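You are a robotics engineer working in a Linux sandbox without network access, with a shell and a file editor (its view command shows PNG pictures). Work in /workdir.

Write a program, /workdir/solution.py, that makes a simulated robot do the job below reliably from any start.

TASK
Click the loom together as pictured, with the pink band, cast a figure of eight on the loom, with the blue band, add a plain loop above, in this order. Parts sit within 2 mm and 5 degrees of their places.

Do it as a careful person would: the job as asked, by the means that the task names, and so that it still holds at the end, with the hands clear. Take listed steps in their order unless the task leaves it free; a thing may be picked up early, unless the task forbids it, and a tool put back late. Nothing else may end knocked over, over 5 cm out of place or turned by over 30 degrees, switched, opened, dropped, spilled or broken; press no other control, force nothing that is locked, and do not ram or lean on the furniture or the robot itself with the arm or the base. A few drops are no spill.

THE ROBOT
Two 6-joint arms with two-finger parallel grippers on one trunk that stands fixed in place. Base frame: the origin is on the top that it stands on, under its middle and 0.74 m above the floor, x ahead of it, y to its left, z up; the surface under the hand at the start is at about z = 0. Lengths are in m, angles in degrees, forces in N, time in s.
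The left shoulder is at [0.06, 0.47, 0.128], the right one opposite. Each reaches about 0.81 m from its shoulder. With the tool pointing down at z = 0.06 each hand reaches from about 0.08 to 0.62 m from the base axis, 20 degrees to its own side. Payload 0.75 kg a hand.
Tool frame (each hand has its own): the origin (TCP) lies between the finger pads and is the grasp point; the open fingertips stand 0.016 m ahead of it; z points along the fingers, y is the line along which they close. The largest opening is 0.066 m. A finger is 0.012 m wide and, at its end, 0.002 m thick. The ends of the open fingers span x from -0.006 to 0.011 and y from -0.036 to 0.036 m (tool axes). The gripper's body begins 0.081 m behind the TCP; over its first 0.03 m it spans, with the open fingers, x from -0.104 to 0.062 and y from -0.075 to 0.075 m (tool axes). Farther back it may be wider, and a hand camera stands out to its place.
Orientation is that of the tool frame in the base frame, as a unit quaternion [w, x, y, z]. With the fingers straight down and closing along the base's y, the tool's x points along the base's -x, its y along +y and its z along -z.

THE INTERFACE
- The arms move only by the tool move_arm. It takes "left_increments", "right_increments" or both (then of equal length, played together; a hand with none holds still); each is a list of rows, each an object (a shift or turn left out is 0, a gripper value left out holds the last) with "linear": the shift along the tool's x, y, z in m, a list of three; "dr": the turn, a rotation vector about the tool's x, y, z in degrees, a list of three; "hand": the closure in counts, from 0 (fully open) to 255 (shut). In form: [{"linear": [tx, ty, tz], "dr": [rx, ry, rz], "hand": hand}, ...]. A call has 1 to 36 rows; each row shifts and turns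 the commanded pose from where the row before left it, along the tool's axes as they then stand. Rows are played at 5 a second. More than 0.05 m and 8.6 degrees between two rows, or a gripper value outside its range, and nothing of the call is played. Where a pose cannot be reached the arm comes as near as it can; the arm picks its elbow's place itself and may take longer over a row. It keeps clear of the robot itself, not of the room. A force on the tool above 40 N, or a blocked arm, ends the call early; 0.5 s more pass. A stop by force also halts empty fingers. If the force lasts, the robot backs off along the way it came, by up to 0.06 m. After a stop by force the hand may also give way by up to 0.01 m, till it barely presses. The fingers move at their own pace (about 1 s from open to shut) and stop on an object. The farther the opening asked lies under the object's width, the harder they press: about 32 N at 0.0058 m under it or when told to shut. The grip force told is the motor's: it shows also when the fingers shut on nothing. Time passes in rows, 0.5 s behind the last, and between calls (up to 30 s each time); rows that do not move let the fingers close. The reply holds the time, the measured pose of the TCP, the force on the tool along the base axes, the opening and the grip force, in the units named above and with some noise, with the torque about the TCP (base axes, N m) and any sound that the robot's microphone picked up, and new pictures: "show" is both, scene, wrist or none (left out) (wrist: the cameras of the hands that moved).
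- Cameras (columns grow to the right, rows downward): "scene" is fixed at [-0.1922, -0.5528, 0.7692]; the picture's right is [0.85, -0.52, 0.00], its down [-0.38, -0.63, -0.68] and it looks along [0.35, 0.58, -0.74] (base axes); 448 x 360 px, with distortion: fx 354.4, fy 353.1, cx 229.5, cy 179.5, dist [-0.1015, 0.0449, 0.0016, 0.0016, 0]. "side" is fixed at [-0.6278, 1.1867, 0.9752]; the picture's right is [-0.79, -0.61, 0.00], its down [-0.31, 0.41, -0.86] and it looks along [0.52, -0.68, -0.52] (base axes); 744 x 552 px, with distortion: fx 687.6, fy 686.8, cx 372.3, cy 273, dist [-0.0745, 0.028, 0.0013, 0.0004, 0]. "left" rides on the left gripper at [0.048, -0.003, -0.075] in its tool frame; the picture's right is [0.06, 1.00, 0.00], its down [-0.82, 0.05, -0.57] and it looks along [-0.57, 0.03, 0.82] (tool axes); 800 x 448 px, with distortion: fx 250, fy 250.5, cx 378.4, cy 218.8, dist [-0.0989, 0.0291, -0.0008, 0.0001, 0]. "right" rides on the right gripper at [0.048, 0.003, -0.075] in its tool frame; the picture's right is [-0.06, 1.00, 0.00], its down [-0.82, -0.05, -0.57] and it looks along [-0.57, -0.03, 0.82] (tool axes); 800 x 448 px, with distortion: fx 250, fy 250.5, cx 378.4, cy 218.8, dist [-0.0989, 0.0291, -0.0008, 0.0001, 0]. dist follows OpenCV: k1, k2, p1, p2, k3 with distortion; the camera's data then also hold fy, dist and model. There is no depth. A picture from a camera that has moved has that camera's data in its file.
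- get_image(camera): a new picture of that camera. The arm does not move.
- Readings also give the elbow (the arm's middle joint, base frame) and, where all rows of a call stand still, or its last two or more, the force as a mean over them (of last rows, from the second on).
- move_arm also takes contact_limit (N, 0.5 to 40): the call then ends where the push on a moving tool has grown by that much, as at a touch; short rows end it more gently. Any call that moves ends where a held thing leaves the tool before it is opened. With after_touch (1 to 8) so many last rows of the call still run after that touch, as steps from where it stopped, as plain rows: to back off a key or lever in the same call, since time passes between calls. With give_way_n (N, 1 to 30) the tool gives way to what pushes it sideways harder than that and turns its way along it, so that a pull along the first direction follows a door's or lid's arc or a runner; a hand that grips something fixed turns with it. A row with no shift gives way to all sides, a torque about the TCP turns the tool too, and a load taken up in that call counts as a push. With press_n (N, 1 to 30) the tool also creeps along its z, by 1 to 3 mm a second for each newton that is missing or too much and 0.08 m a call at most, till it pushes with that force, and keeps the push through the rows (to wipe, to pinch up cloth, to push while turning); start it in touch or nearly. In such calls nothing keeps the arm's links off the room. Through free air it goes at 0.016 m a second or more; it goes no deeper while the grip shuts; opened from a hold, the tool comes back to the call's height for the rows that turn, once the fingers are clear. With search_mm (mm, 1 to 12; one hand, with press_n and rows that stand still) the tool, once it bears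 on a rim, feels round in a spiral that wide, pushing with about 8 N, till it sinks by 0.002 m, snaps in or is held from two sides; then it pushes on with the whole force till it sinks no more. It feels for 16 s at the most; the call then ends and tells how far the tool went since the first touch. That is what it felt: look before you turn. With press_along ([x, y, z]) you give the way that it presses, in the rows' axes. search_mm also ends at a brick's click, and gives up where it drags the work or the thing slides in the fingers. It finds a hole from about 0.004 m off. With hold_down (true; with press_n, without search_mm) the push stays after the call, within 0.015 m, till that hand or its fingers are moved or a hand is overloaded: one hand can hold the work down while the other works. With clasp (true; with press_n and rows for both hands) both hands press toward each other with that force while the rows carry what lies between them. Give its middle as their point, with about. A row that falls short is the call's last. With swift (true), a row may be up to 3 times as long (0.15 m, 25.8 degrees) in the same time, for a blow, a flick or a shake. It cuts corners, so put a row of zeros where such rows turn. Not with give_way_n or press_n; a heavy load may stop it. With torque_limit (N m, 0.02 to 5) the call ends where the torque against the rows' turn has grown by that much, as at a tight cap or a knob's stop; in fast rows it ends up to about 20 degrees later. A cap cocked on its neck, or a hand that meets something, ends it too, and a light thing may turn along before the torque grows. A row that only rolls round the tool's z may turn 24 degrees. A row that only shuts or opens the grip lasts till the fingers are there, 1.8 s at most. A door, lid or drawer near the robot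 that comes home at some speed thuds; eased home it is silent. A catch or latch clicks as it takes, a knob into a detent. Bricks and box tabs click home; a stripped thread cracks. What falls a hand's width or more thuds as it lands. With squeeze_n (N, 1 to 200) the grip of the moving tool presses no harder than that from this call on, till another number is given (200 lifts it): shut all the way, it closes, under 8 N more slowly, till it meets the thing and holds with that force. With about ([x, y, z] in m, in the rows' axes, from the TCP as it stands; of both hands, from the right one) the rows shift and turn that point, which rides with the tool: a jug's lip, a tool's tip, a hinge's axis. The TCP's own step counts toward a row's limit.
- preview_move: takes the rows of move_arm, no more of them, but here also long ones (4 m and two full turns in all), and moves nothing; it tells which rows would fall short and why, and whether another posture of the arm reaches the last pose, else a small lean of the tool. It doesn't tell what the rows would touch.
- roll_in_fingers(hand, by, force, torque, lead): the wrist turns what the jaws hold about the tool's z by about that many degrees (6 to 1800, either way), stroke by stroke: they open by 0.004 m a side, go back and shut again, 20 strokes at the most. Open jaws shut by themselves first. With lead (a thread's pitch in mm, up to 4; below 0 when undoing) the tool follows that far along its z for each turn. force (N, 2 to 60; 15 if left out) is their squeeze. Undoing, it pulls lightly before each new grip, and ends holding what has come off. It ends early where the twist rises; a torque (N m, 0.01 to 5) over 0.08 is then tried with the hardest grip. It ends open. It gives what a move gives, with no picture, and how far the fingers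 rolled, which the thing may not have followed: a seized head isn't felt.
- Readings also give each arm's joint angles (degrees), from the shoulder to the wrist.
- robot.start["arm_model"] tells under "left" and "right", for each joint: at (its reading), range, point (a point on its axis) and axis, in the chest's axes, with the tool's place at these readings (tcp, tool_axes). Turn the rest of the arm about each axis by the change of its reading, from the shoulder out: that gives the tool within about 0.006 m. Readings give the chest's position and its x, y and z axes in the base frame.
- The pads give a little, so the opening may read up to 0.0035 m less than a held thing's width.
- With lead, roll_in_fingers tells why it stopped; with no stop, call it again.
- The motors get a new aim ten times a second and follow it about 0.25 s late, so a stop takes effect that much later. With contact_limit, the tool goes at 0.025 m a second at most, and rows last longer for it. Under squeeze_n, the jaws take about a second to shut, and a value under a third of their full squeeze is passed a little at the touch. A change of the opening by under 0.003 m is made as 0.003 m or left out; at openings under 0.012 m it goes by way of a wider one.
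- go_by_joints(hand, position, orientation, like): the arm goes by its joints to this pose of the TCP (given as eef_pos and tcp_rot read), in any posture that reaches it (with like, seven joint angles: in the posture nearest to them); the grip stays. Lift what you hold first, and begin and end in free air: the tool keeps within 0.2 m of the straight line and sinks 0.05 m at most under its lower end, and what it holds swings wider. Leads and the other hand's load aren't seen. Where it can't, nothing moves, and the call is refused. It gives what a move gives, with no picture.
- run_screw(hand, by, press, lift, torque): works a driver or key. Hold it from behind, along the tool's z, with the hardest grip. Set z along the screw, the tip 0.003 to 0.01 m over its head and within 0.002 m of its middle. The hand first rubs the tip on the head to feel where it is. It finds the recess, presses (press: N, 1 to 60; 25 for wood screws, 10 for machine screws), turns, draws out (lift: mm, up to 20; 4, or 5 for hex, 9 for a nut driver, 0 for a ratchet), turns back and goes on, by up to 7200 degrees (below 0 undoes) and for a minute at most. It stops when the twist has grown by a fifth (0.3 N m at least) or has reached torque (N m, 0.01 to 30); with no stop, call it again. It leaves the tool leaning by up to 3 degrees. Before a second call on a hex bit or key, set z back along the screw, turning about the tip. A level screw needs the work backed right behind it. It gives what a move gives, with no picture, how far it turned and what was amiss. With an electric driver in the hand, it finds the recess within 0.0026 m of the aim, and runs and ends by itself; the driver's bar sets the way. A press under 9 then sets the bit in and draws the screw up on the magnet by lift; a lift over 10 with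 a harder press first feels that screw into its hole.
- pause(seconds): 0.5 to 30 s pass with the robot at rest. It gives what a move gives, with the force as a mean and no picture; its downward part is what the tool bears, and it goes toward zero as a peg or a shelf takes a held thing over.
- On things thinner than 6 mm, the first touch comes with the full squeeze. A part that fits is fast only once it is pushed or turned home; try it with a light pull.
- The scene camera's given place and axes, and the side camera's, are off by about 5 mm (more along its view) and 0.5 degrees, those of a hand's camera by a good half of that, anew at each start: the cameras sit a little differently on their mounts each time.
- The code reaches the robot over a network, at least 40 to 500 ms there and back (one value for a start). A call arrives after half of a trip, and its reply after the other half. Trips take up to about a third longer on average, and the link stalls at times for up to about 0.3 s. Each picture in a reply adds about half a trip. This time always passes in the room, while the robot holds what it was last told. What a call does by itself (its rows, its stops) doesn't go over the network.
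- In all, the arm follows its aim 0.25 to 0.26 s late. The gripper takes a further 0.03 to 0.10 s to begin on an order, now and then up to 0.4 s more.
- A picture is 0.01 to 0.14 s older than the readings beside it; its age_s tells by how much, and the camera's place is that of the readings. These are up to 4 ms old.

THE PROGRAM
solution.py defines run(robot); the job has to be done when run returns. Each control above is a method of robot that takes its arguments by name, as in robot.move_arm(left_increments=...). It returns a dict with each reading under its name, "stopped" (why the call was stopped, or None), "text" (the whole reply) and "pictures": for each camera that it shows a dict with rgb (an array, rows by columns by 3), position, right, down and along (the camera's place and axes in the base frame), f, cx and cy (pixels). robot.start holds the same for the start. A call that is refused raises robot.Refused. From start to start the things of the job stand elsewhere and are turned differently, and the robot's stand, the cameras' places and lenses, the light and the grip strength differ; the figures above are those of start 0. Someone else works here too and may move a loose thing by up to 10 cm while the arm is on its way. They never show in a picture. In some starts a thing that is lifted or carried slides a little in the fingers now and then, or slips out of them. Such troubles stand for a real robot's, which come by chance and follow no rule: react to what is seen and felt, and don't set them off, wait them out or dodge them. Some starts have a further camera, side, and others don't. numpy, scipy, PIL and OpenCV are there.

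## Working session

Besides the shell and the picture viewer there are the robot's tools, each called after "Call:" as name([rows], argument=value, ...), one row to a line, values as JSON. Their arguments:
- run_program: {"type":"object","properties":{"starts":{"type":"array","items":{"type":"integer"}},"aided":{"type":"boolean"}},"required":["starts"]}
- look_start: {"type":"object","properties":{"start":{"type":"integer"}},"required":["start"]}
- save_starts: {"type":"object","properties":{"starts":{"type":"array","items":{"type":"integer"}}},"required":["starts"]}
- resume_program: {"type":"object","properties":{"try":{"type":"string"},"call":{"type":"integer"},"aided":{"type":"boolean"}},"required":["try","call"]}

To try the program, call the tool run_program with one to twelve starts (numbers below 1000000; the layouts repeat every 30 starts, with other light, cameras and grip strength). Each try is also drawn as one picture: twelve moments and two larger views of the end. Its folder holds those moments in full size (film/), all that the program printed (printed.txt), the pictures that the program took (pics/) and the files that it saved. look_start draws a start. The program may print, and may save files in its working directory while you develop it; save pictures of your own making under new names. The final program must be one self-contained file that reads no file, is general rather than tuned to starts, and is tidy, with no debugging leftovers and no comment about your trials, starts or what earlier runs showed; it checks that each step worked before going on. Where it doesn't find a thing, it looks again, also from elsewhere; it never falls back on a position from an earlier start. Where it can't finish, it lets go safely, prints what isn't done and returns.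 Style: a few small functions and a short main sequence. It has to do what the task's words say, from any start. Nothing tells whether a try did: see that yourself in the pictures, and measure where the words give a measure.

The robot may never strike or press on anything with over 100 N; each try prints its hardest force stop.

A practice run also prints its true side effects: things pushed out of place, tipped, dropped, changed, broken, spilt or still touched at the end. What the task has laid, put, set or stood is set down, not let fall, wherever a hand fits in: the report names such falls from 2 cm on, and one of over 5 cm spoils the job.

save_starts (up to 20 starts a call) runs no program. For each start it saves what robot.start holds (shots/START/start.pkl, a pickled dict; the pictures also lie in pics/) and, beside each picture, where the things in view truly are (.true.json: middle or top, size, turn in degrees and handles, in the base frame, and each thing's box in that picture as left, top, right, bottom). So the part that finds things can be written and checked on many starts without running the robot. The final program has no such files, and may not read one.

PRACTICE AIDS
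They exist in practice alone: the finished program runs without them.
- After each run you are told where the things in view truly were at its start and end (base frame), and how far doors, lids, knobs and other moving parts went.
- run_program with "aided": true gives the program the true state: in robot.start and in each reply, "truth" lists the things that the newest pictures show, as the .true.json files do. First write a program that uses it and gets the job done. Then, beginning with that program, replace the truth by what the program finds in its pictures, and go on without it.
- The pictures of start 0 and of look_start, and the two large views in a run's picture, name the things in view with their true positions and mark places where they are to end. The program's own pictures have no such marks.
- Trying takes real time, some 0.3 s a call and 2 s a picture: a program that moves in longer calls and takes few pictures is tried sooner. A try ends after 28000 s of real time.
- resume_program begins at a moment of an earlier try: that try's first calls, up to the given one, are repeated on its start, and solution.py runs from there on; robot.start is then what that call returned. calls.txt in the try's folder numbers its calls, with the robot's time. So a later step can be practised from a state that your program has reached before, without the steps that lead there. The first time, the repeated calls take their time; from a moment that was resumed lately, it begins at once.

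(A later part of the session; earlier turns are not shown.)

View /workdir/v/a.png

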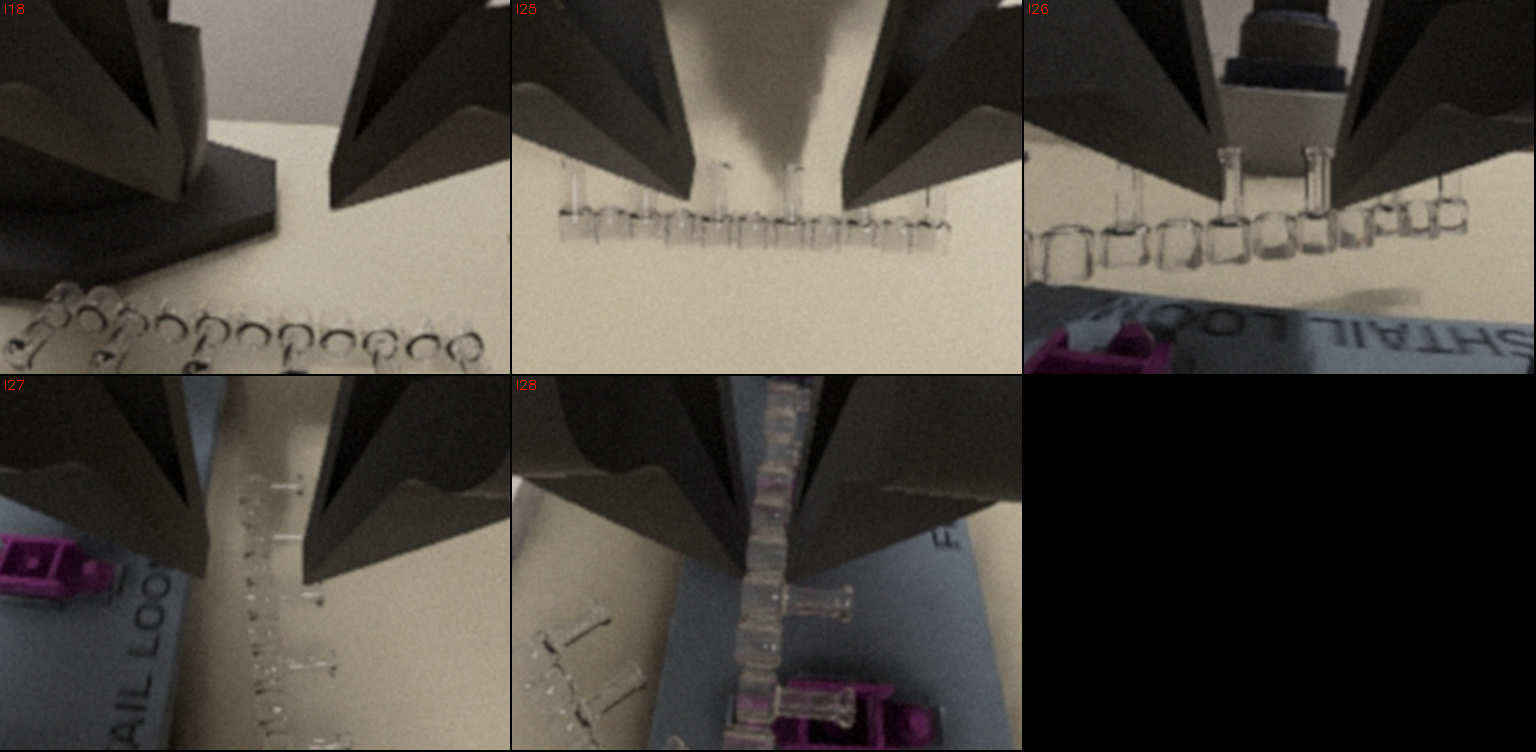

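```bash
cd /workdir; wc -l src/*.py; cat src/10_geometry.py
```

```text
   74 src/10_geometry.py
  155 src/20_view.py
  153 src/25_parts.py
  273 src/30_arm.py
  244 src/40_scene.py
  308 src/50_handling.py
  162 src/60_bands.py
   26 src/70_main.py
 1395 total
"""Click a band loom together and cast two bands on it.

The arms first calibrate themselves on the loom board.  After that every part is
found with a hand camera, measured again in the fingers, and checked once it is set.
Poses are 4x4 matrices in the base frame; lengths are metres and angles degrees.
"""
from collections import namedtuple
from functools import cached_property
from itertools import islice, product

import cv2
import numpy as np
from numpy.linalg import inv, norm
from scipy import ndimage
from scipy.optimize import least_squares, minimize
from scipy.spatial.transform import Rotation

MM = 0.001
UNITS = np.array([MM] * 3 + [np.pi / 180] * 3)


class Trouble(Exception):
    """A step did not work."""


# ---------------------------------------------------------------- geometry

def shift(x=0.0, y=0.0, z=0.0):
    pose = np.eye(4)
    pose[:3, 3] = x, y, z
    return pose


def turn(axis, degrees):
    i, j = {'x': (1, 2), 'y': (2, 0), 'z': (0, 1)}[axis]
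    pose = np.eye(4)
    pose[i, i] = pose[j, j] = np.cos(np.radians(degrees))
    pose[j, i] = np.sin(np.radians(degrees))
    pose[i, j] = -pose[j, i]
    return pose


def nudge(step):
    """The pose of a step of three shifts (mm) and a rotation vector (degrees)."""
    step = np.asarray(step, float) * UNITS
    pose = shift(*step[:3])
    pose[:3, :3] = cv2.Rodrigues(step[3:])[0]
    return pose


def step_between(a, b):
    """The step, in the axes of a, that leads from a to b."""
    pose = inv(a) @ b
    return np.r_[pose[:3, 3], Rotation.from_matrix(pose[:3, :3]).as_rotvec()] / UNITS


def carry(pose, points):
    return np.asarray(points, float) @ pose[:3, :3].T + pose[:3, 3]


def flat(x, y, yaw, z=0.0):
    return shift(x, y, z) @ turn('z', yaw)


def yaw_of(pose):
    return np.degrees(np.arctan2(pose[1, 0], pose[0, 0]))


def wrap(degrees):
    return (degrees + 180) % 360 - 180


DOWN = turn('y', 180)
```

```bash
cd /workdir; cat src/20_view.py
```

```text
# ---------------------------------------------------------------- pictures

# Silhouette edges of one finger near its tip: two ends and the outward side (tool axes, mm).
FINGER_EDGES = np.array([[[9.0, 1.5, 16.0], [14.34, 12.34, -10.0], [1, 1, 0]],
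                         [[-1.44, -0.03, 16.0], [-16.0, 4.02, -24.0], [0, -1, 0]]]) * MM


class View:
    """A hand camera's picture and where it was taken from."""

    def __init__(self, arm, picture):
        self.arm, self.joints, self.width = arm, arm.joints.copy(), arm.width
        self.rgb = picture['rgb'].astype(np.float32)
        self.matrix = np.array([[picture['f'], 0, picture['cx']],
                                [0, picture.get('fy', picture['f']), picture['cy']], [0, 0, 1]])
        self.dist = np.array(picture.get('dist', np.zeros(5)), float)
        self.pose = arm.pose @ arm.mount

    def project(self, points, pose=None):
        local = carry(inv(self.pose if pose is None else pose), points)
        depth = np.maximum(local[..., 2], 1e-3)
        x, y = np.clip(local[..., 0] / depth, -3, 3), np.clip(local[..., 1] / depth, -3, 3)
        k1, k2, p1, p2, k3 = self.dist
        r = x * x + y * y
        gain = 1 + r * (k1 + r * (k2 + r * k3))
        bent = np.stack([x * gain + 2 * p1 * x * y + p2 * (r + 2 * x * x),
                         y * gain + p1 * (r + 2 * y * y) + 2 * p2 * x * y], -1)
        return bent * self.matrix[[0, 1], [0, 1]] + self.matrix[:2, 2]

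    def on_plane(self, pixels, height):
        """Where the rays through these pixels meet a level plane."""
        rays = cv2.undistortPointsIter(np.array(pixels, float).reshape(-1, 1, 2), self.matrix, self.dist,
                                       None, None, (cv2.TERM_CRITERIA_COUNT, 30, 0)).reshape(-1, 2)
        rays = np.c_[rays, np.ones(len(rays))] @ self.pose[:3, :3].T
        return self.pose[:3, 3] + rays * (height - self.pose[2, 3]) / np.minimum(rays[:, 2:], -1e-3)

    def tints(self, rgb=None):
        """How much bluer and how much more magenta than the table each pixel is."""
        red, green, blue = np.moveaxis(np.log((self.rgb if rgb is None else rgb) + 4), -1, 0)
        return blue - red - self.arm.table_tint[0], (red + blue) / 2 - green - self.arm.table_tint[1]

    @cached_property
    def free(self):
        """The pixels that the hand's own fingers do not cover."""
        rows, columns = self.rgb.shape[:2]
        hidden = np.zeros((rows, columns), np.uint8)
        (tip, outer, _), (heel, inner, _) = FINGER_EDGES
        for side in (-1, 1):
            points = (np.array([inner, heel, tip * [0.8, 0, 1.05], outer]) + [0, self.width / 2, 0]) * [1, side, 1]
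            a, b, c, d = self.project(points, self.arm.mount)
            border = columns * (side > 0)
            outline = [a + (a - b) * 3, a, b, c, d, [border, d[1] - 15], [border, 2 * rows]]
            cv2.fillPoly(hidden, [np.int32(outline)], 1)
        return np.float32(1 - cv2.dilate(hidden, np.ones((7, 7), np.uint8)))


def sample(image, pixels):
    pixels = np.float32(pixels)
    return cv2.remap(image, pixels[..., 0], pixels[..., 1], cv2.INTER_LINEAR)


def find_edges(view, pose, points, tangents, outward, reach, judge):
    """Search across projected model edges for the step that judge(colours) describes.

    judge gives a level that is high inside, and which samples may be inside and outside.
    """
    pixels = view.project(points, pose)
    along = view.project(points + 1e-4 * tangents, pose) - pixels
    normals = along[:, ::-1] * [1, -1] / (norm(along, axis=1, keepdims=True) + 1e-12)
    normals *= np.sign(((view.project(points + 1e-4 * outward, pose) - pixels) * normals).sum(1))[:, None]
    steps = np.arange(-reach - 3, reach + 3.1, 0.5)
    level, inside, outside = judge(sample(view.rgb, pixels[:, None] + steps[:, None] * normals[:, None]))
    drop = (level[:, 4:-8] - level[:, 8:-4]) * (inside[:, :-12] & outside[:, 12:])
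    best, rows = drop.argmax(1), np.arange(len(points))
    ramp = level[rows[:, None], best[:, None] + np.arange(13)]
    share = np.clip((ramp - ramp[:, -1:]) / (ramp[:, :1] - ramp[:, -1:] + 1e-9), 0, 1)
    found = pixels + normals * (steps[best] + 0.5 * (share.sum(1) - 0.5))[:, None]
    good = (drop[rows, best] > 0.08) & (found > 6).all(1) & (found < np.array(view.rgb.shape[1::-1]) - 6).all(1)
    return points[good], found[good], normals[good]


def fit_camera(view, start, hinge, doubt, reaches, outline, judge):
    """The camera pose that lays outline(pose) on the picture's edges, its information and the edges' count.

    The fit steps from start about the frame hinge, by about as much as doubt allows.
    """
    def posed(step):
        return hinge @ nudge(step) @ inv(hinge) @ start

    step, information, count = np.zeros(6), np.zeros((6, 6)), 0
    prior = np.diag(1 / np.asarray(doubt, float) ** 2)
    for reach in reaches:
        points, found, normals = find_edges(view, posed(step), *outline(posed(step)), reach, judge)
        if len(points) < 10:
            return start, np.zeros((6, 6)), 0
        for _ in range(3):
            miss = [((view.project(points, posed(step + change)) - found) * normals).sum(1)
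                    for change in np.r_[np.zeros((1, 6)), np.eye(6) * 0.01]]
            slope = (np.array(miss[1:]) - miss[0]) / 0.01
            weight = 1 / ((reach / 4) ** 2 + miss[0] ** 2)
            information = slope * weight @ slope.T
            step = step - np.linalg.solve(information + prior, slope * weight @ miss[0] + prior @ step)
        count = int((abs(miss[0]) < 1).sum())
    view.last = points, found, miss[0]  #DBG
    return posed(step), information, count


def fit_fingers(view, start):
    """The camera's pose in the tool frame, from the outline of the fingers."""
    points, tangents, outward = [], [], []
    for a, b, out in FINGER_EDGES:
        for mirror in ([1, 1, 1], [1, -1, 1]):
            for t in np.linspace(0.08, 1, 20):
                points.append((a + t * (b - a) + [0, view.width / 2, 0]) * mirror)
                tangents.append((b - a) / norm(b - a) * mirror)
                outward.append(out / MM * mirror)

    def judge(colours):
        light = colours.mean(-1)
        return -light / 200, light < 85, light > 95

    model = np.array(points), np.array(tangents), np.array(outward)
    return fit_camera(view, start, start, [3, 3, 5, 0.5, 0.5, 0.5], (30, 15, 8, 4, 2, 2), lambda _: model, judge)


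BOARD_HALF = np.array([0.0421, 0.1402])
BOARD_TOP, BOARD_ROUNDING = 0.01, 0.0027


def fit_board(view, start, doubt, reaches):
    """The camera's pose in the board's frame, from the board's outline."""
    def outline(pose):
        points, tangents, outward = [], [], []
        for axis, (across, along) in enumerate((np.eye(3)[:2], np.eye(3)[1::-1])):
            spots = np.arange(4 * MM - BOARD_HALF[1 - axis], BOARD_HALF[1 - axis] - 3 * MM, 2 * MM)
            spots = spots[abs(spots) > 15 * MM * axis]
            for side in (-1, 1):
                slant = np.arctan2(BOARD_HALF[axis] - side * pose[axis, 3], pose[2, 3] - BOARD_TOP)
                inset, drop = BOARD_ROUNDING * (1 - np.array([np.cos(slant), np.sin(slant)]))
                inset, height = (inset, BOARD_TOP - drop) if slant > 0 else (0.7 * MM, 0.5 * MM)
                edge = side * across * (BOARD_HALF[axis] - inset) + [0, 0, height]
                points += list(edge + spots[:, None] * along)
                tangents += [along] * len(spots)
                outward += [side * across] * len(spots)
        return np.array(points), np.array(tangents), np.array(outward)

    def judge(colours):
        blue, magenta = view.tints(colours)
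        light = colours.mean(-1)
        plain = abs(magenta) < 0.2
        return blue, (blue > 0.28) & plain & (light > 30), (blue < 0.14) & plain & (light > 50)

    return fit_camera(view, start, start, doubt, reaches, outline, judge)
```

```bash
cd /workdir; cat src/25_parts.py
```

```text
# ---------------------------------------------------------------- the parts as they look

def mirrored(corners):
    """Corners (mm) and their mirror images in x and y."""
    return np.concatenate([np.array(corners, float) * [x, y, 1] for x in (-1, 1) for y in (-1, 1)]) * MM


def circle(x, radius, z, count=12):
    angles = np.linspace(0, 2 * np.pi, count, endpoint=False)
    return np.c_[x + radius * np.cos(angles), radius * np.sin(angles), np.full(count, z)] * MM


# A cross piece as convex solids: tabs, floor, box, side walls and studs.
STUD = 16.2
CROSS_SOLIDS = ([mirrored([(x, y, z) for x, y in corners for z in (0, top)])
                 for corners, top in (([(21.35, 2.7), (18.6, 4.5)], 0.7), ([(14.2, 4.5), (10.6, 7)], 0.7), ([(8.3, 7)], 8.85))]
                + [mirrored([(10.6, 0.7, 0), (10.6, 0.7, 8.85)]) + [0, y * MM, 0] for y in (-6.3, 6.3)]
                + [np.r_[circle(x, 2.9, 0.7), circle(x, 2.9, 4.9), circle(x, 1.55, 7.4)] for x in (-STUD, STUD)])


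def silhouette(view, pose, solids):
    """Points on the visible outline of a union of convex solids, with tangents and outward sides."""
    outlines = [solid[cv2.convexHull(np.float32(view.project(solid, pose)), returnPoints=False)[:, 0]]
                for solid in solids]
    hulls = [np.float32(view.project(corners, pose)) for corners in outlines]
    rows = []
    for corners, own in zip(outlines, hulls):
        for a, b in zip(corners, np.roll(corners, -1, 0)):
            count = int(norm(b - a) / (0.7 * MM)) + 1
            points = a + (np.arange(count)[:, None] + 0.5) / count * (b - a)
            rows += [(point, (b - a) / norm(b - a), (point - corners.mean(0)) / MM)
                     for point, pixel in zip(points, view.project(points, pose))
                     if all(cv2.pointPolygonTest(hull, pixel, True) < 0.05 for hull in hulls if hull is not own)]
    rows = np.array(rows)
    return rows[sample(view.free, view.project(rows[:, 0], pose)[None])[0] > 0.99].transpose(1, 0, 2)


def purple(colours):
    """How purple colours are: about 0.4 to 1 on a cross piece and 0 beside it."""
    red, green, blue = np.moveaxis(colours, -1, 0)
    return (np.minimum(red, blue) - green) / (colours.max(-1) + 10)


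def fit_cross(view, guess, doubt, reaches=(16, 8, 4, 2, 2)):
    """A cross piece's pose from its outline, or None."""
    def judge(colours):
        red, green, blue = np.moveaxis(colours, -1, 0)
        return ((red + blue) / 2 - green) / 60, purple(colours) > 0.2, purple(colours) < 0.12

    camera, _, count = fit_camera(view, inv(guess) @ view.pose, np.eye(4), doubt, reaches,
                                  lambda pose: silhouette(view, pose, CROSS_SOLIDS), judge)
    view.count = count  #DBG
    return view.pose @ inv(camera) if count > 40 else None


def spot_crosses(view):
    """Rough poses of the cross pieces that a picture shows whole."""
    mask = np.uint8(purple(cv2.blur(view.rgb, (3, 3))) > 0.22)
    labels, count = ndimage.label(ndimage.binary_fill_holes(cv2.morphologyEx(mask, cv2.MORPH_CLOSE, np.ones((3, 3)))))
    inside = ndimage.binary_erosion(view.free, iterations=2)
    poses = []
    for label in range(1, count + 1):
        rows, columns = np.nonzero(labels == label)
        if 40 < len(rows) < 12000 and inside[rows, columns].all():
            spots = view.on_plane(np.c_[columns, rows], 4 * MM)[:, :2]
            spread, axes = np.linalg.eigh(np.cov(spots.T))
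            if 8 * MM < np.sqrt(spread[1]) < 15 * MM and 2.5 * MM < np.sqrt(spread[0]) < 8 * MM:
                poses.append(flat(*spots.mean(0), np.degrees(np.arctan2(axes[1, 1], axes[0, 1]))))
    return poses


# A peg bar as upright cylinders (mm): place along it, radius, bottom and top.
PEGS, PEG_TOP, BORE = np.arange(-50, 51, 20), 23.0, 3.0
BAR_CYLINDERS = np.array([(x, 4.4, 1.5 * (abs(x) == 30), 8.5) for x in range(-50, 51, 10)]
                         + [(x, *size) for x in PEGS for size in ((2.6, 8.5, 21), (3.3, 21, PEG_TOP))])
ON_ITS_SIDE = shift(0, 11.5 * MM, 4.5 * MM) @ turn('x', 92)


def bar_edges(eye):
    """Points and tangents of the edges that a bar shows to an eye in its frame; those seen through it are left out."""
    rows = []
    for x, radius, bottom, top in BAR_CYLINDERS:
        rims = [(radius, bottom), (radius, top)] + [(BORE, bottom), (BORE, top)] * (x not in PEGS)
        rows += [(point, np.cross([0, 0, 1], point - [x * MM, 0, 0])) for size, z in rims for point in circle(x, size, z, 32)
                 if z < 20 or point[0] / MM < x + 1]
        across = np.cross([0, 0, 1], eye - [x * MM, 0, 0])
        rows += [(np.array([x, 0, z]) * MM + side * radius * MM * across / norm(across), [0, 0, MM])
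                 for side in (-1, 1) for z in np.arange(bottom + 0.5, top, 0.8)]
    points, tangents = np.transpose(rows, (1, 0, 2))
    rays = points[:, None] / MM + np.arange(0.5, 30)[:, None] * ((eye - points) / norm(eye - points, axis=1)[:, None])[:, None]
    seen = np.ones(len(points), bool)
    for x, radius, bottom, top in BAR_CYLINDERS:
        off = np.hypot(rays[..., 0] - x, rays[..., 1])
        seen &= ~((off < radius - 0.1) & (off > (BORE + 0.1) * (x not in PEGS)) & (rays[..., 2] > bottom) & (rays[..., 2] < top)).any(1)
    return points[seen], tangents[seen]


def fit_bar(view, guess, doubt):
    """The pose near a guess at which a bar's edges lie best on the picture's, and how much they stand out."""
    light = np.log(view.rgb.mean(-1) + 8)
    points, tangents = bar_edges(inv(guess)[:3] @ view.pose[:, 3])
    pixels = view.project(carry(guess, points))
    seen = sample(cv2.erode(view.free, np.ones((5, 5))), pixels[None])[0] > 0.99
    if seen.sum() < 150:
        return guess, 0.0
    points, pixels = points[seen], pixels[seen]
    along = view.project(carry(guess, points + 0.05 * tangents[seen])) - pixels
    normals = along[:, ::-1] * [1, -1] / norm(along, axis=1, keepdims=True)
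    smooth = cv2.GaussianBlur(light, (0, 0), 0.6)
    slopes = np.dstack(np.gradient(smooth)[::-1])

    def contrast(step):
        found = sample(slopes, view.project(carry(guess @ nudge(step), points))[None])[0]
        return np.sqrt(np.minimum(abs((found * normals).sum(1)), 0.08) / 0.08).mean()

    def cost(x):
        return 0.004 * x @ x - contrast(x * doubt)

    doubt = np.asarray(doubt, float)
    starts = np.random.default_rng(0).normal(size=(150, 6)) * (doubt > 0.2)
    best = min((minimize(cost, x, method='Nelder-Mead', options={'initial_simplex': x + 0.3 * np.eye(7, 6, -1), 'fatol': 1e-4, 'xatol': 0.02})
                for x in sorted([np.zeros(6), *starts], key=cost)[:3]), key=lambda fit: fit.fun)
    step = best.x * doubt
    beside = np.mean([contrast(step + aside) for aside in ([5, 0, 0, 0, 0, 0], [-5, 0, 0, 0, 0, 0])])
    return guess @ nudge(step), contrast(step) - beside


def sparkle(view):
    """Fine detail, which gives a clear bar away on the plain table."""
    grey = cv2.GaussianBlur(view.rgb.mean(-1), (0, 0), 0.7)
    plain = np.float32(cv2.medianBlur(np.uint8(grey), 7))
    detail = abs(grey - plain)
    return cv2.GaussianBlur(np.clip(20 * (detail - 2 * np.median(detail) - 0.5) / (plain + 20), 0, 1), (0, 0), 1)


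def spot_combs(detail, known, step):
    """Cells, yaws and scores of comb shapes in a map of fine detail; known marks the cells that count."""
    ticks = np.arange(-0.066, 0.0661, step) / MM
    best, yaws = np.zeros(detail.shape), np.zeros(detail.shape)
    for yaw in range(0, 360, 4):
        along, across, _ = np.moveaxis(carry(turn('z', -yaw), np.dstack([*np.meshgrid(ticks, ticks, indexing='ij'), 0 * ticks[None].repeat(len(ticks), 0)])), -1, 0)
        barrels = (abs(along) < 54.5) & (abs(across - 7) < 4.5)
        pegs = (abs(along) < 54.5) & (abs(along % 20 - 10) < 3.3) & (abs(across + 5) < 7)
        around = (abs(along) < 63) & (abs(across) < 18) & ~ndimage.binary_dilation(barrels | pegs)
        barrels, pegs, around = (cv2.filter2D(np.float32(detail * known), -1, np.float32(mask / mask.sum()))
                                 for mask in (barrels, pegs, around))
        score = np.sqrt(np.maximum(barrels - around, 0) * np.maximum(pegs - around, 0))
        yaws[score > best] = yaw
        best = np.maximum(best, score)
    peaks = np.argwhere((best == ndimage.maximum_filter(best, int(0.03 / step))) & (best > 0.02))
    return sorted(((best[i, j], (i, j), yaws[i, j]) for i, j in peaks), reverse=True)
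```

```bash
cd /workdir; cat src/30_arm.py
```

```text
# ---------------------------------------------------------------- arms

SHOULDER = np.array([0.06, 0.47, 0.128])
UPPER_ARM = np.array([0.05955, 0.0, 0.3])
FOREARM, HAND = 0.3, 0.2
JOINT_LOW = np.array([-170, -100, 16, -170, 8, -171])
JOINT_HIGH = np.array([170, 66, 174, 170, 121, 171])
SLACK = np.array([0.12, 0.95, 0.45, 0.12, 0.18, 0.2])
STIFFNESS = np.array([4, 6, 6, 1.5, 2.7, 1])
STILL = np.array([0.025, 0.03, 0.03, 0.05, 0.05, 0.1])
FULL_OPEN, TOUCH = 0.066, 4.0
TIP = np.array([2.5, 0.0, 15.3]) * MM

# Outermost points of the hand behind the fingers (tool axes, mm).
HAND_HULL = np.array([[x, y, z] for x in (-25, 25) for y in (-75, 0, 75) for z in (-81, -111)]
                     + [[x, y, z] for x, z in ((-104, -100), (-80, -88), (-100, -135)) for y in (-23, 23)]
                     + [[x, y, z] for x, z in ((62, -75), (48, -66)) for y in (-10, 10)]
                     + [[x, y, z] for x in (-35, 35) for y in (-35, 35) for z in (-150, -225)]) * MM
# The same with the fingers and whatever they may hold.
LOADED_HULL = np.r_[HAND_HULL, np.array([[x, y, 25] for x in (-55, 0, 55) for y in (-55, 0, 55)]) * MM]


class Arm:
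    """One arm: its calibrated kinematics, and motion that makes up for its joints' friction."""

    def __init__(self, robot, side):
        self.robot, self.side, self.sign = robot, side, 1 if side == 'left' else -1
        self.shoulder = SHOULDER * [1, self.sign, 1]
        self.offsets = np.zeros(6)
        self.stand = self.tweak = np.eye(4)
        self.table_tint = np.zeros(2)
        self.snapped = False
        self.read(robot.start)
        self.aim, self.slack = self.joints.copy(), SLACK
        self.sense, self.driven = np.zeros(6), np.zeros(6, bool)
        picture = robot.start['pictures'][side]
        camera = shift(*picture['position'])
        camera[:3, :3] = Rotation.from_matrix(np.c_[picture['right'], picture['down'], picture['along']]).as_matrix()
        self.mount = inv(self.forward(self.joints)) @ camera
        self.open_view = View(self, picture)
        self.open_view.width = FULL_OPEN

    def forward(self, q):
        s = self.sign
        return (shift(*self.shoulder) @ turn('z', -s * q[0]) @ turn('y', q[1]) @ shift(*UPPER_ARM)
                @ turn('y', q[2] - 90) @ shift(FOREARM) @ turn('x', -s * q[3]) @ turn('y', q[4])
                @ shift(HAND) @ turn('x', -s * q[5]) @ turn('y', 90))

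    def backward(self, pose):
        """Joint angles for a tool pose, elbow up; they are NaN out of reach."""
        x, y, z = pose[:3, 3] - HAND * pose[:3, 2] - self.shoulder
        out, upper = np.hypot(x, y), norm(UPPER_ARM)
        cosine = (upper ** 2 + out ** 2 + z ** 2 - FOREARM ** 2) / (2 * upper * np.hypot(out, z))
        if abs(cosine) > 1:
            return np.full(6, np.nan)
        rise = np.arctan2(z, out) + np.arccos(cosine)
        swing, lean, dip = np.degrees([np.arctan2(y, x), np.arctan2(UPPER_ARM[2], UPPER_ARM[0]) - rise,
                                       np.arctan2(upper * np.sin(rise) - z, out - upper * np.cos(rise))])
        wrist = (turn('z', swing) @ turn('y', dip)).T @ pose @ turn('y', -90)
        roll, bend, spin = np.degrees([np.arctan2(wrist[1, 0], -wrist[2, 0]), np.arccos(np.clip(wrist[0, 0], -1, 1)),
                                       np.arctan2(wrist[0, 1], wrist[0, 2])])
        return np.array([-self.sign * swing, lean, 90 + dip - lean, -self.sign * roll, bend, -self.sign * spin])

    def read(self, reply):
        """Take in a reply; the joint readings are rounded, so the tool's position refines them."""
        self.reply = reply
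        joints = np.delete(reply[self.side + '_joint angles'], 2)
        places = np.array([self.forward(joints + step)[:3, 3] for step in np.eye(7, 6, -1) * 0.1]) / MM
        slope = (places[1:] - places[0]) / 0.1
        miss = np.array(reply[self.side + '_eef_pos']) / MM - places[0]
        self.joints = joints + slope @ np.linalg.solve(slope.T @ slope + 4 * np.eye(3), miss)
        self.width = reply[self.side + '_width']
        self.force = np.array(reply.get(self.side + '_mean force', reply[self.side + '_wrist_force']))
        self.snapped |= 'snap' in reply.get('text', '')

    @property
    def pose(self):
        """Where the tool truly is."""
        return self.pose_at(self.joints)

    def pose_at(self, joints):
        return self.tweak @ self.stand @ self.forward(joints + self.offsets)

    def solve(self, pose):
        """The joint readings at which the tool truly has this pose."""
        joints = self.backward(inv(self.tweak @ self.stand) @ pose) - self.offsets
        joints[5] = wrap(joints[5])
        return joints

    def reaches(self, pose, margin=0.0):
        joints = self.solve(pose)
        return bool(((joints > JOINT_LOW + margin) & (joints < JOINT_HIGH - margin)).all())

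    def sees(self, pose, points):
        """Which of these points the camera would see past the open fingers, with the tool at this pose."""
        return sample(self.open_view.free, self.open_view.project(points, pose @ self.mount)[None])[0] > 0.99

    def elbow(self, joints):
        """The corner of the upper arm, which swings out behind the shoulder when the hand comes near."""
        return carry(shift(*self.shoulder) @ turn('z', -self.sign * joints[0]) @ turn('y', joints[1]), UPPER_ARM * [0, 0, 1])

    def line_to(self, goal, stride=0.03, swing=7.0):
        """Joint angles along a straight way to the goal that starts and ends gently."""
        start, last = self.pose, self.solve(goal)
        axis = np.cross(start[:3, 2], goal[:3, 2])
        lean = axis / (norm(axis) + 1e-12) * np.degrees(np.arctan2(norm(axis), start[:3, 2] @ goal[:3, 2]))
        lean = np.r_[0, 0, 0, lean @ start[:3, :3]]
        spin = yaw_of(inv(start @ nudge(lean)) @ goal)

        def way(shares):
            joints = np.array([self.solve(shift(*t * (goal - start)[:3, 3]) @ start @ nudge(t * lean)
                                          @ turn('z', t * spin)) for t in shares])
            joints[:, 5] = np.unwrap(np.r_[self.joints[5], joints[:, 5]], period=360)[1:]
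            return joints

        if np.isnan(way(np.linspace(0, 1, 9))).any():
            raise Trouble('a place is out of reach')
        spin += self.sign * (way(np.linspace(0, 1, 9))[-1, 5] - last[5])
        count = int(np.ceil(max(norm((goal - start)[:3, 3]) / stride, np.hypot(norm(lean), spin) / swing)))
        joints = way(eased(count))
        if not ((joints > JOINT_LOW - 3) & (joints < JOINT_HIGH + 3)).all():
            raise Trouble('a way is out of reach')
        return joints

    def play(self, rows, **options):
        """Send rows to the arm, in as many calls as they need."""
        for first in range(0, len(rows), 36):
            extra = options if first + 36 >= len(rows) else {}
            self.read(self.robot.move_arm(**{self.side + '_increments': rows[first:first + 36]}, **extra))
            if self.reply['stopped']:
                self.aim = self.joints.copy()
                raise Trouble('the %s arm was stopped (%s)' % (self.side, self.reply['stopped']))
        return self.reply

    def rows_to(self, aim):
        """Rows that take the motors' aim to these joint angles."""
        step = step_between(self.forward(self.aim), self.forward(aim))
        self.aim = aim
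        return rows_for(step, int(np.ceil(max(norm(step[:3]) / 48, norm(step[3:]) / 8.4, 1))))

    def may_go(self, stops):
        """Whether the robot lets the arm go through these joint angles, with their slack, past its own body."""
        stops = [self.aim, *stops] + [stops[-1] + SLACK * [0, lean, 1, 0, 0, 0] for lean in (-1, 1)]
        poses = [self.forward(a + share * (b - a)) for a, b in zip(stops, stops[1:]) for share in (0, 0.25, 0.5, 0.75)]
        rows = [rows_for(step_between(a, b), 1)[0] for a, b in zip(poses, poses[1:] + [self.forward(stops[-1])])]
        return 'fall short' not in self.robot.preview_move(**{self.side + '_increments': rows})['text']

    def follow(self, way, opening=None):
        """Go through joint angles, each joint's aim leading by the slack that its friction leaves."""
        rows, start, reached, sense = [], self.joints, self.joints, np.zeros(6)
        idle = np.where(self.driven, self.joints, self.aim)
        for joints in way:
            moving = abs(joints - reached) > STILL
            sense = np.where(moving, np.sign(joints - reached), sense)
            reached = np.where(moving, joints, reached)
            rows += self.rows_to(np.where(sense == 0, idle, reached + sense * self.slack))
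        if opening is not None:
            rows[0]['hand'] = counts_for(opening)
        self.driven = sense != 0
        self.play(rows + [{}])
        TRACE.append((self.side, start, reached, self.joints, sense, self.sense, self.slack, self.force, len(rows)))  #DBG
        if self.force[2] < TOUCH:
            self.learn_slack(sense, abs(reached - start), (reached - self.joints) * sense)
        self.sense = np.where(self.driven, sense, self.sense)

    def learn_slack(self, sense, travel, lag):
        """After a free move, learn from each joint's lag how wide its slack is and where its aim lies in it."""
        turned_back = (sense * self.sense < 0) & (travel < 3)
        self.slack = np.clip(self.slack + turned_back * np.clip(lag - 0.15 * SLACK, -0.4, 0.4) / 4, SLACK / 2, 1.5 * SLACK)
        lead = np.where(sense == 0, np.clip(self.aim - self.joints, -self.slack, self.slack), sense * self.slack)
        trust = np.where((lag > 0.6 * travel) | (travel.max() > 3), 1, 0.5)
        self.aim = self.aim + trust * (self.joints + lead - self.aim)

    def move(self, goal, stride=0.03, **options):
        self.follow(self.line_to(goal, stride), **options)

    def slope(self):
        """How the tool steps (base axes; mm and degrees) for a degree of each joint."""
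        steps = [step_between(self.pose, self.pose_at(self.joints + 0.1 * joint)) / 0.1 for joint in np.eye(6)]
        return np.kron(np.eye(2), self.pose[:3, :3]) @ np.transpose(steps)

    def correction(self, goal, least):
        """The joint steps to a goal near by; shoulder and elbow rest if theirs is under least."""
        miss = np.kron(np.eye(2), self.pose[:3, :3]) @ step_between(self.pose, goal)
        slope = self.slope()
        for joint in (1, 2):
            slope[:, joint] *= abs(np.linalg.lstsq(slope, miss, rcond=1e-4)[0][joint]) > least[joint - 1]
        return np.linalg.lstsq(slope, miss, rcond=1e-4)[0]

    def settle(self, goal, across=0.6, upright=1.0, tries=8):
        """Correct until the tool is within so many mm of the goal, level and in height."""
        for _ in range(tries):
            miss = (self.pose - goal)[:3, 3] / MM
            TRACE.append(('settle', _, miss, step_between(goal, self.pose)[3:]))  #DBG
            if norm(miss[:2]) < across and abs(miss[2]) < upright and norm(step_between(goal, self.pose)[3:]) < 1.2:
                return True
            self.follow([self.joints + self.correction(goal, (0.3, 0.12))])
        return False

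    def swung_to(self, height):
        """The joint angles with which the shoulder alone brings the tool to this height."""
        joints = self.joints.copy()
        for _ in range(2):
            joints[1] += (height - self.pose_at(joints)[2, 3]) / MM / self.slope()[2, 1]
        return joints

    def land(self, goal, across, depth=0.0):
        """Come down onto a goal from just over it, and on by some depth, unless the tool touches something before.

        The shoulder lowers the tool only while the other joints keep it within so many mm of its line.
        """
        for count in range(20):
            height = (self.pose - goal)[2, 3]
            if height < 0.6 * MM - depth or self.force[2] > TOUCH:
                break
            landing = self.pose_at(self.swung_to(goal[2, 3]))
            miss = step_between(goal, landing)
            TRACE.append(('land', count, miss, height / MM, self.force))  #DBG
            steps = self.correction(self.pose @ inv(landing) @ goal, (0, 0.2))
            if height < 0.6 * MM or norm(miss * [1, 1, 1, 0.3, 0.3, 0.6]) < across * (1 + count / 10) + height / MM / 4:
                steps = self.swung_to(self.pose[2, 3] - min(0.7 * (height + depth), max(height / 2, 2.5 * MM))) - self.joints
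            elif height / MM - steps[1] * self.slope()[2, 1] > 1.5:
                steps[1] = 0
            self.follow([self.joints + steps])

    def push(self, force):
        """Bring the force on the tool toward one that is straight up and this strong."""
        torques = np.degrees(self.slope()[:3].T * MM) @ ([0, 0, force] - self.force)
        self.play(self.rows_to(self.aim - torques / STIFFNESS) + [{}] * 3)

    def relax(self):
        """Aim at where the arm is, so that it neither presses nor creeps."""
        self.play(self.rows_to(self.joints.copy()))

    def grip(self, opening, squeeze=200):
        self.play([{'hand': counts_for(opening)}] + [{}] * 2, squeeze_n=squeeze)

    def look(self):
        """A picture from this hand's camera, once the arm has come to rest."""
        view = View(self, self.play([{}], show='wrist')['pictures'][self.side])
        note_view(view)  #DBG
        return view


def rows_for(step, count):
    return [{'linear': ((nudge(step * k / count)[:3, :3].T @ step[:3]) * MM / count).tolist(),
             'dr': (step[3:] / count).tolist()} for k in range(count)]


def finger_points(opening):
    """Points on the outside of both fingers, from their ends up."""
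    return np.array([[x, side * (opening / MM / 2 + inner + 0.4 * up * inner), TIP[2] / MM - up]
                     for up in (0, 5, 10, 17, 25, 35, 50) for x in (-1.5 - 0.36 * up, 2.5, 6.5 + 0.21 * up)
                     for side in (-1, 1) for inner in (0, 1)]) * MM


def eased(count):
    """Shares of a way of so many full steps that starts and ends gently."""
    speeds = np.r_[0.5, np.ones(count), 0.5] if count > 1 else np.ones(1)
    return np.cumsum(speeds) / speeds.sum()


def way_through(stops):
    """Joint angles in small steps through these stops."""
    lengths = np.r_[0, np.cumsum((abs(np.diff(stops, axis=0)) / [4, 4, 5, 7, 7, 7]).max(1) + 1e-6)]
    shares = eased(int(np.ceil(lengths[-1]))) * lengths[-1]
    return np.transpose([np.interp(shares, lengths, angles) for angles in np.transpose(stops)])


def counts_for(opening):
    return int(np.clip(round(255 * (1 - opening / FULL_OPEN)), 0, 255))
```

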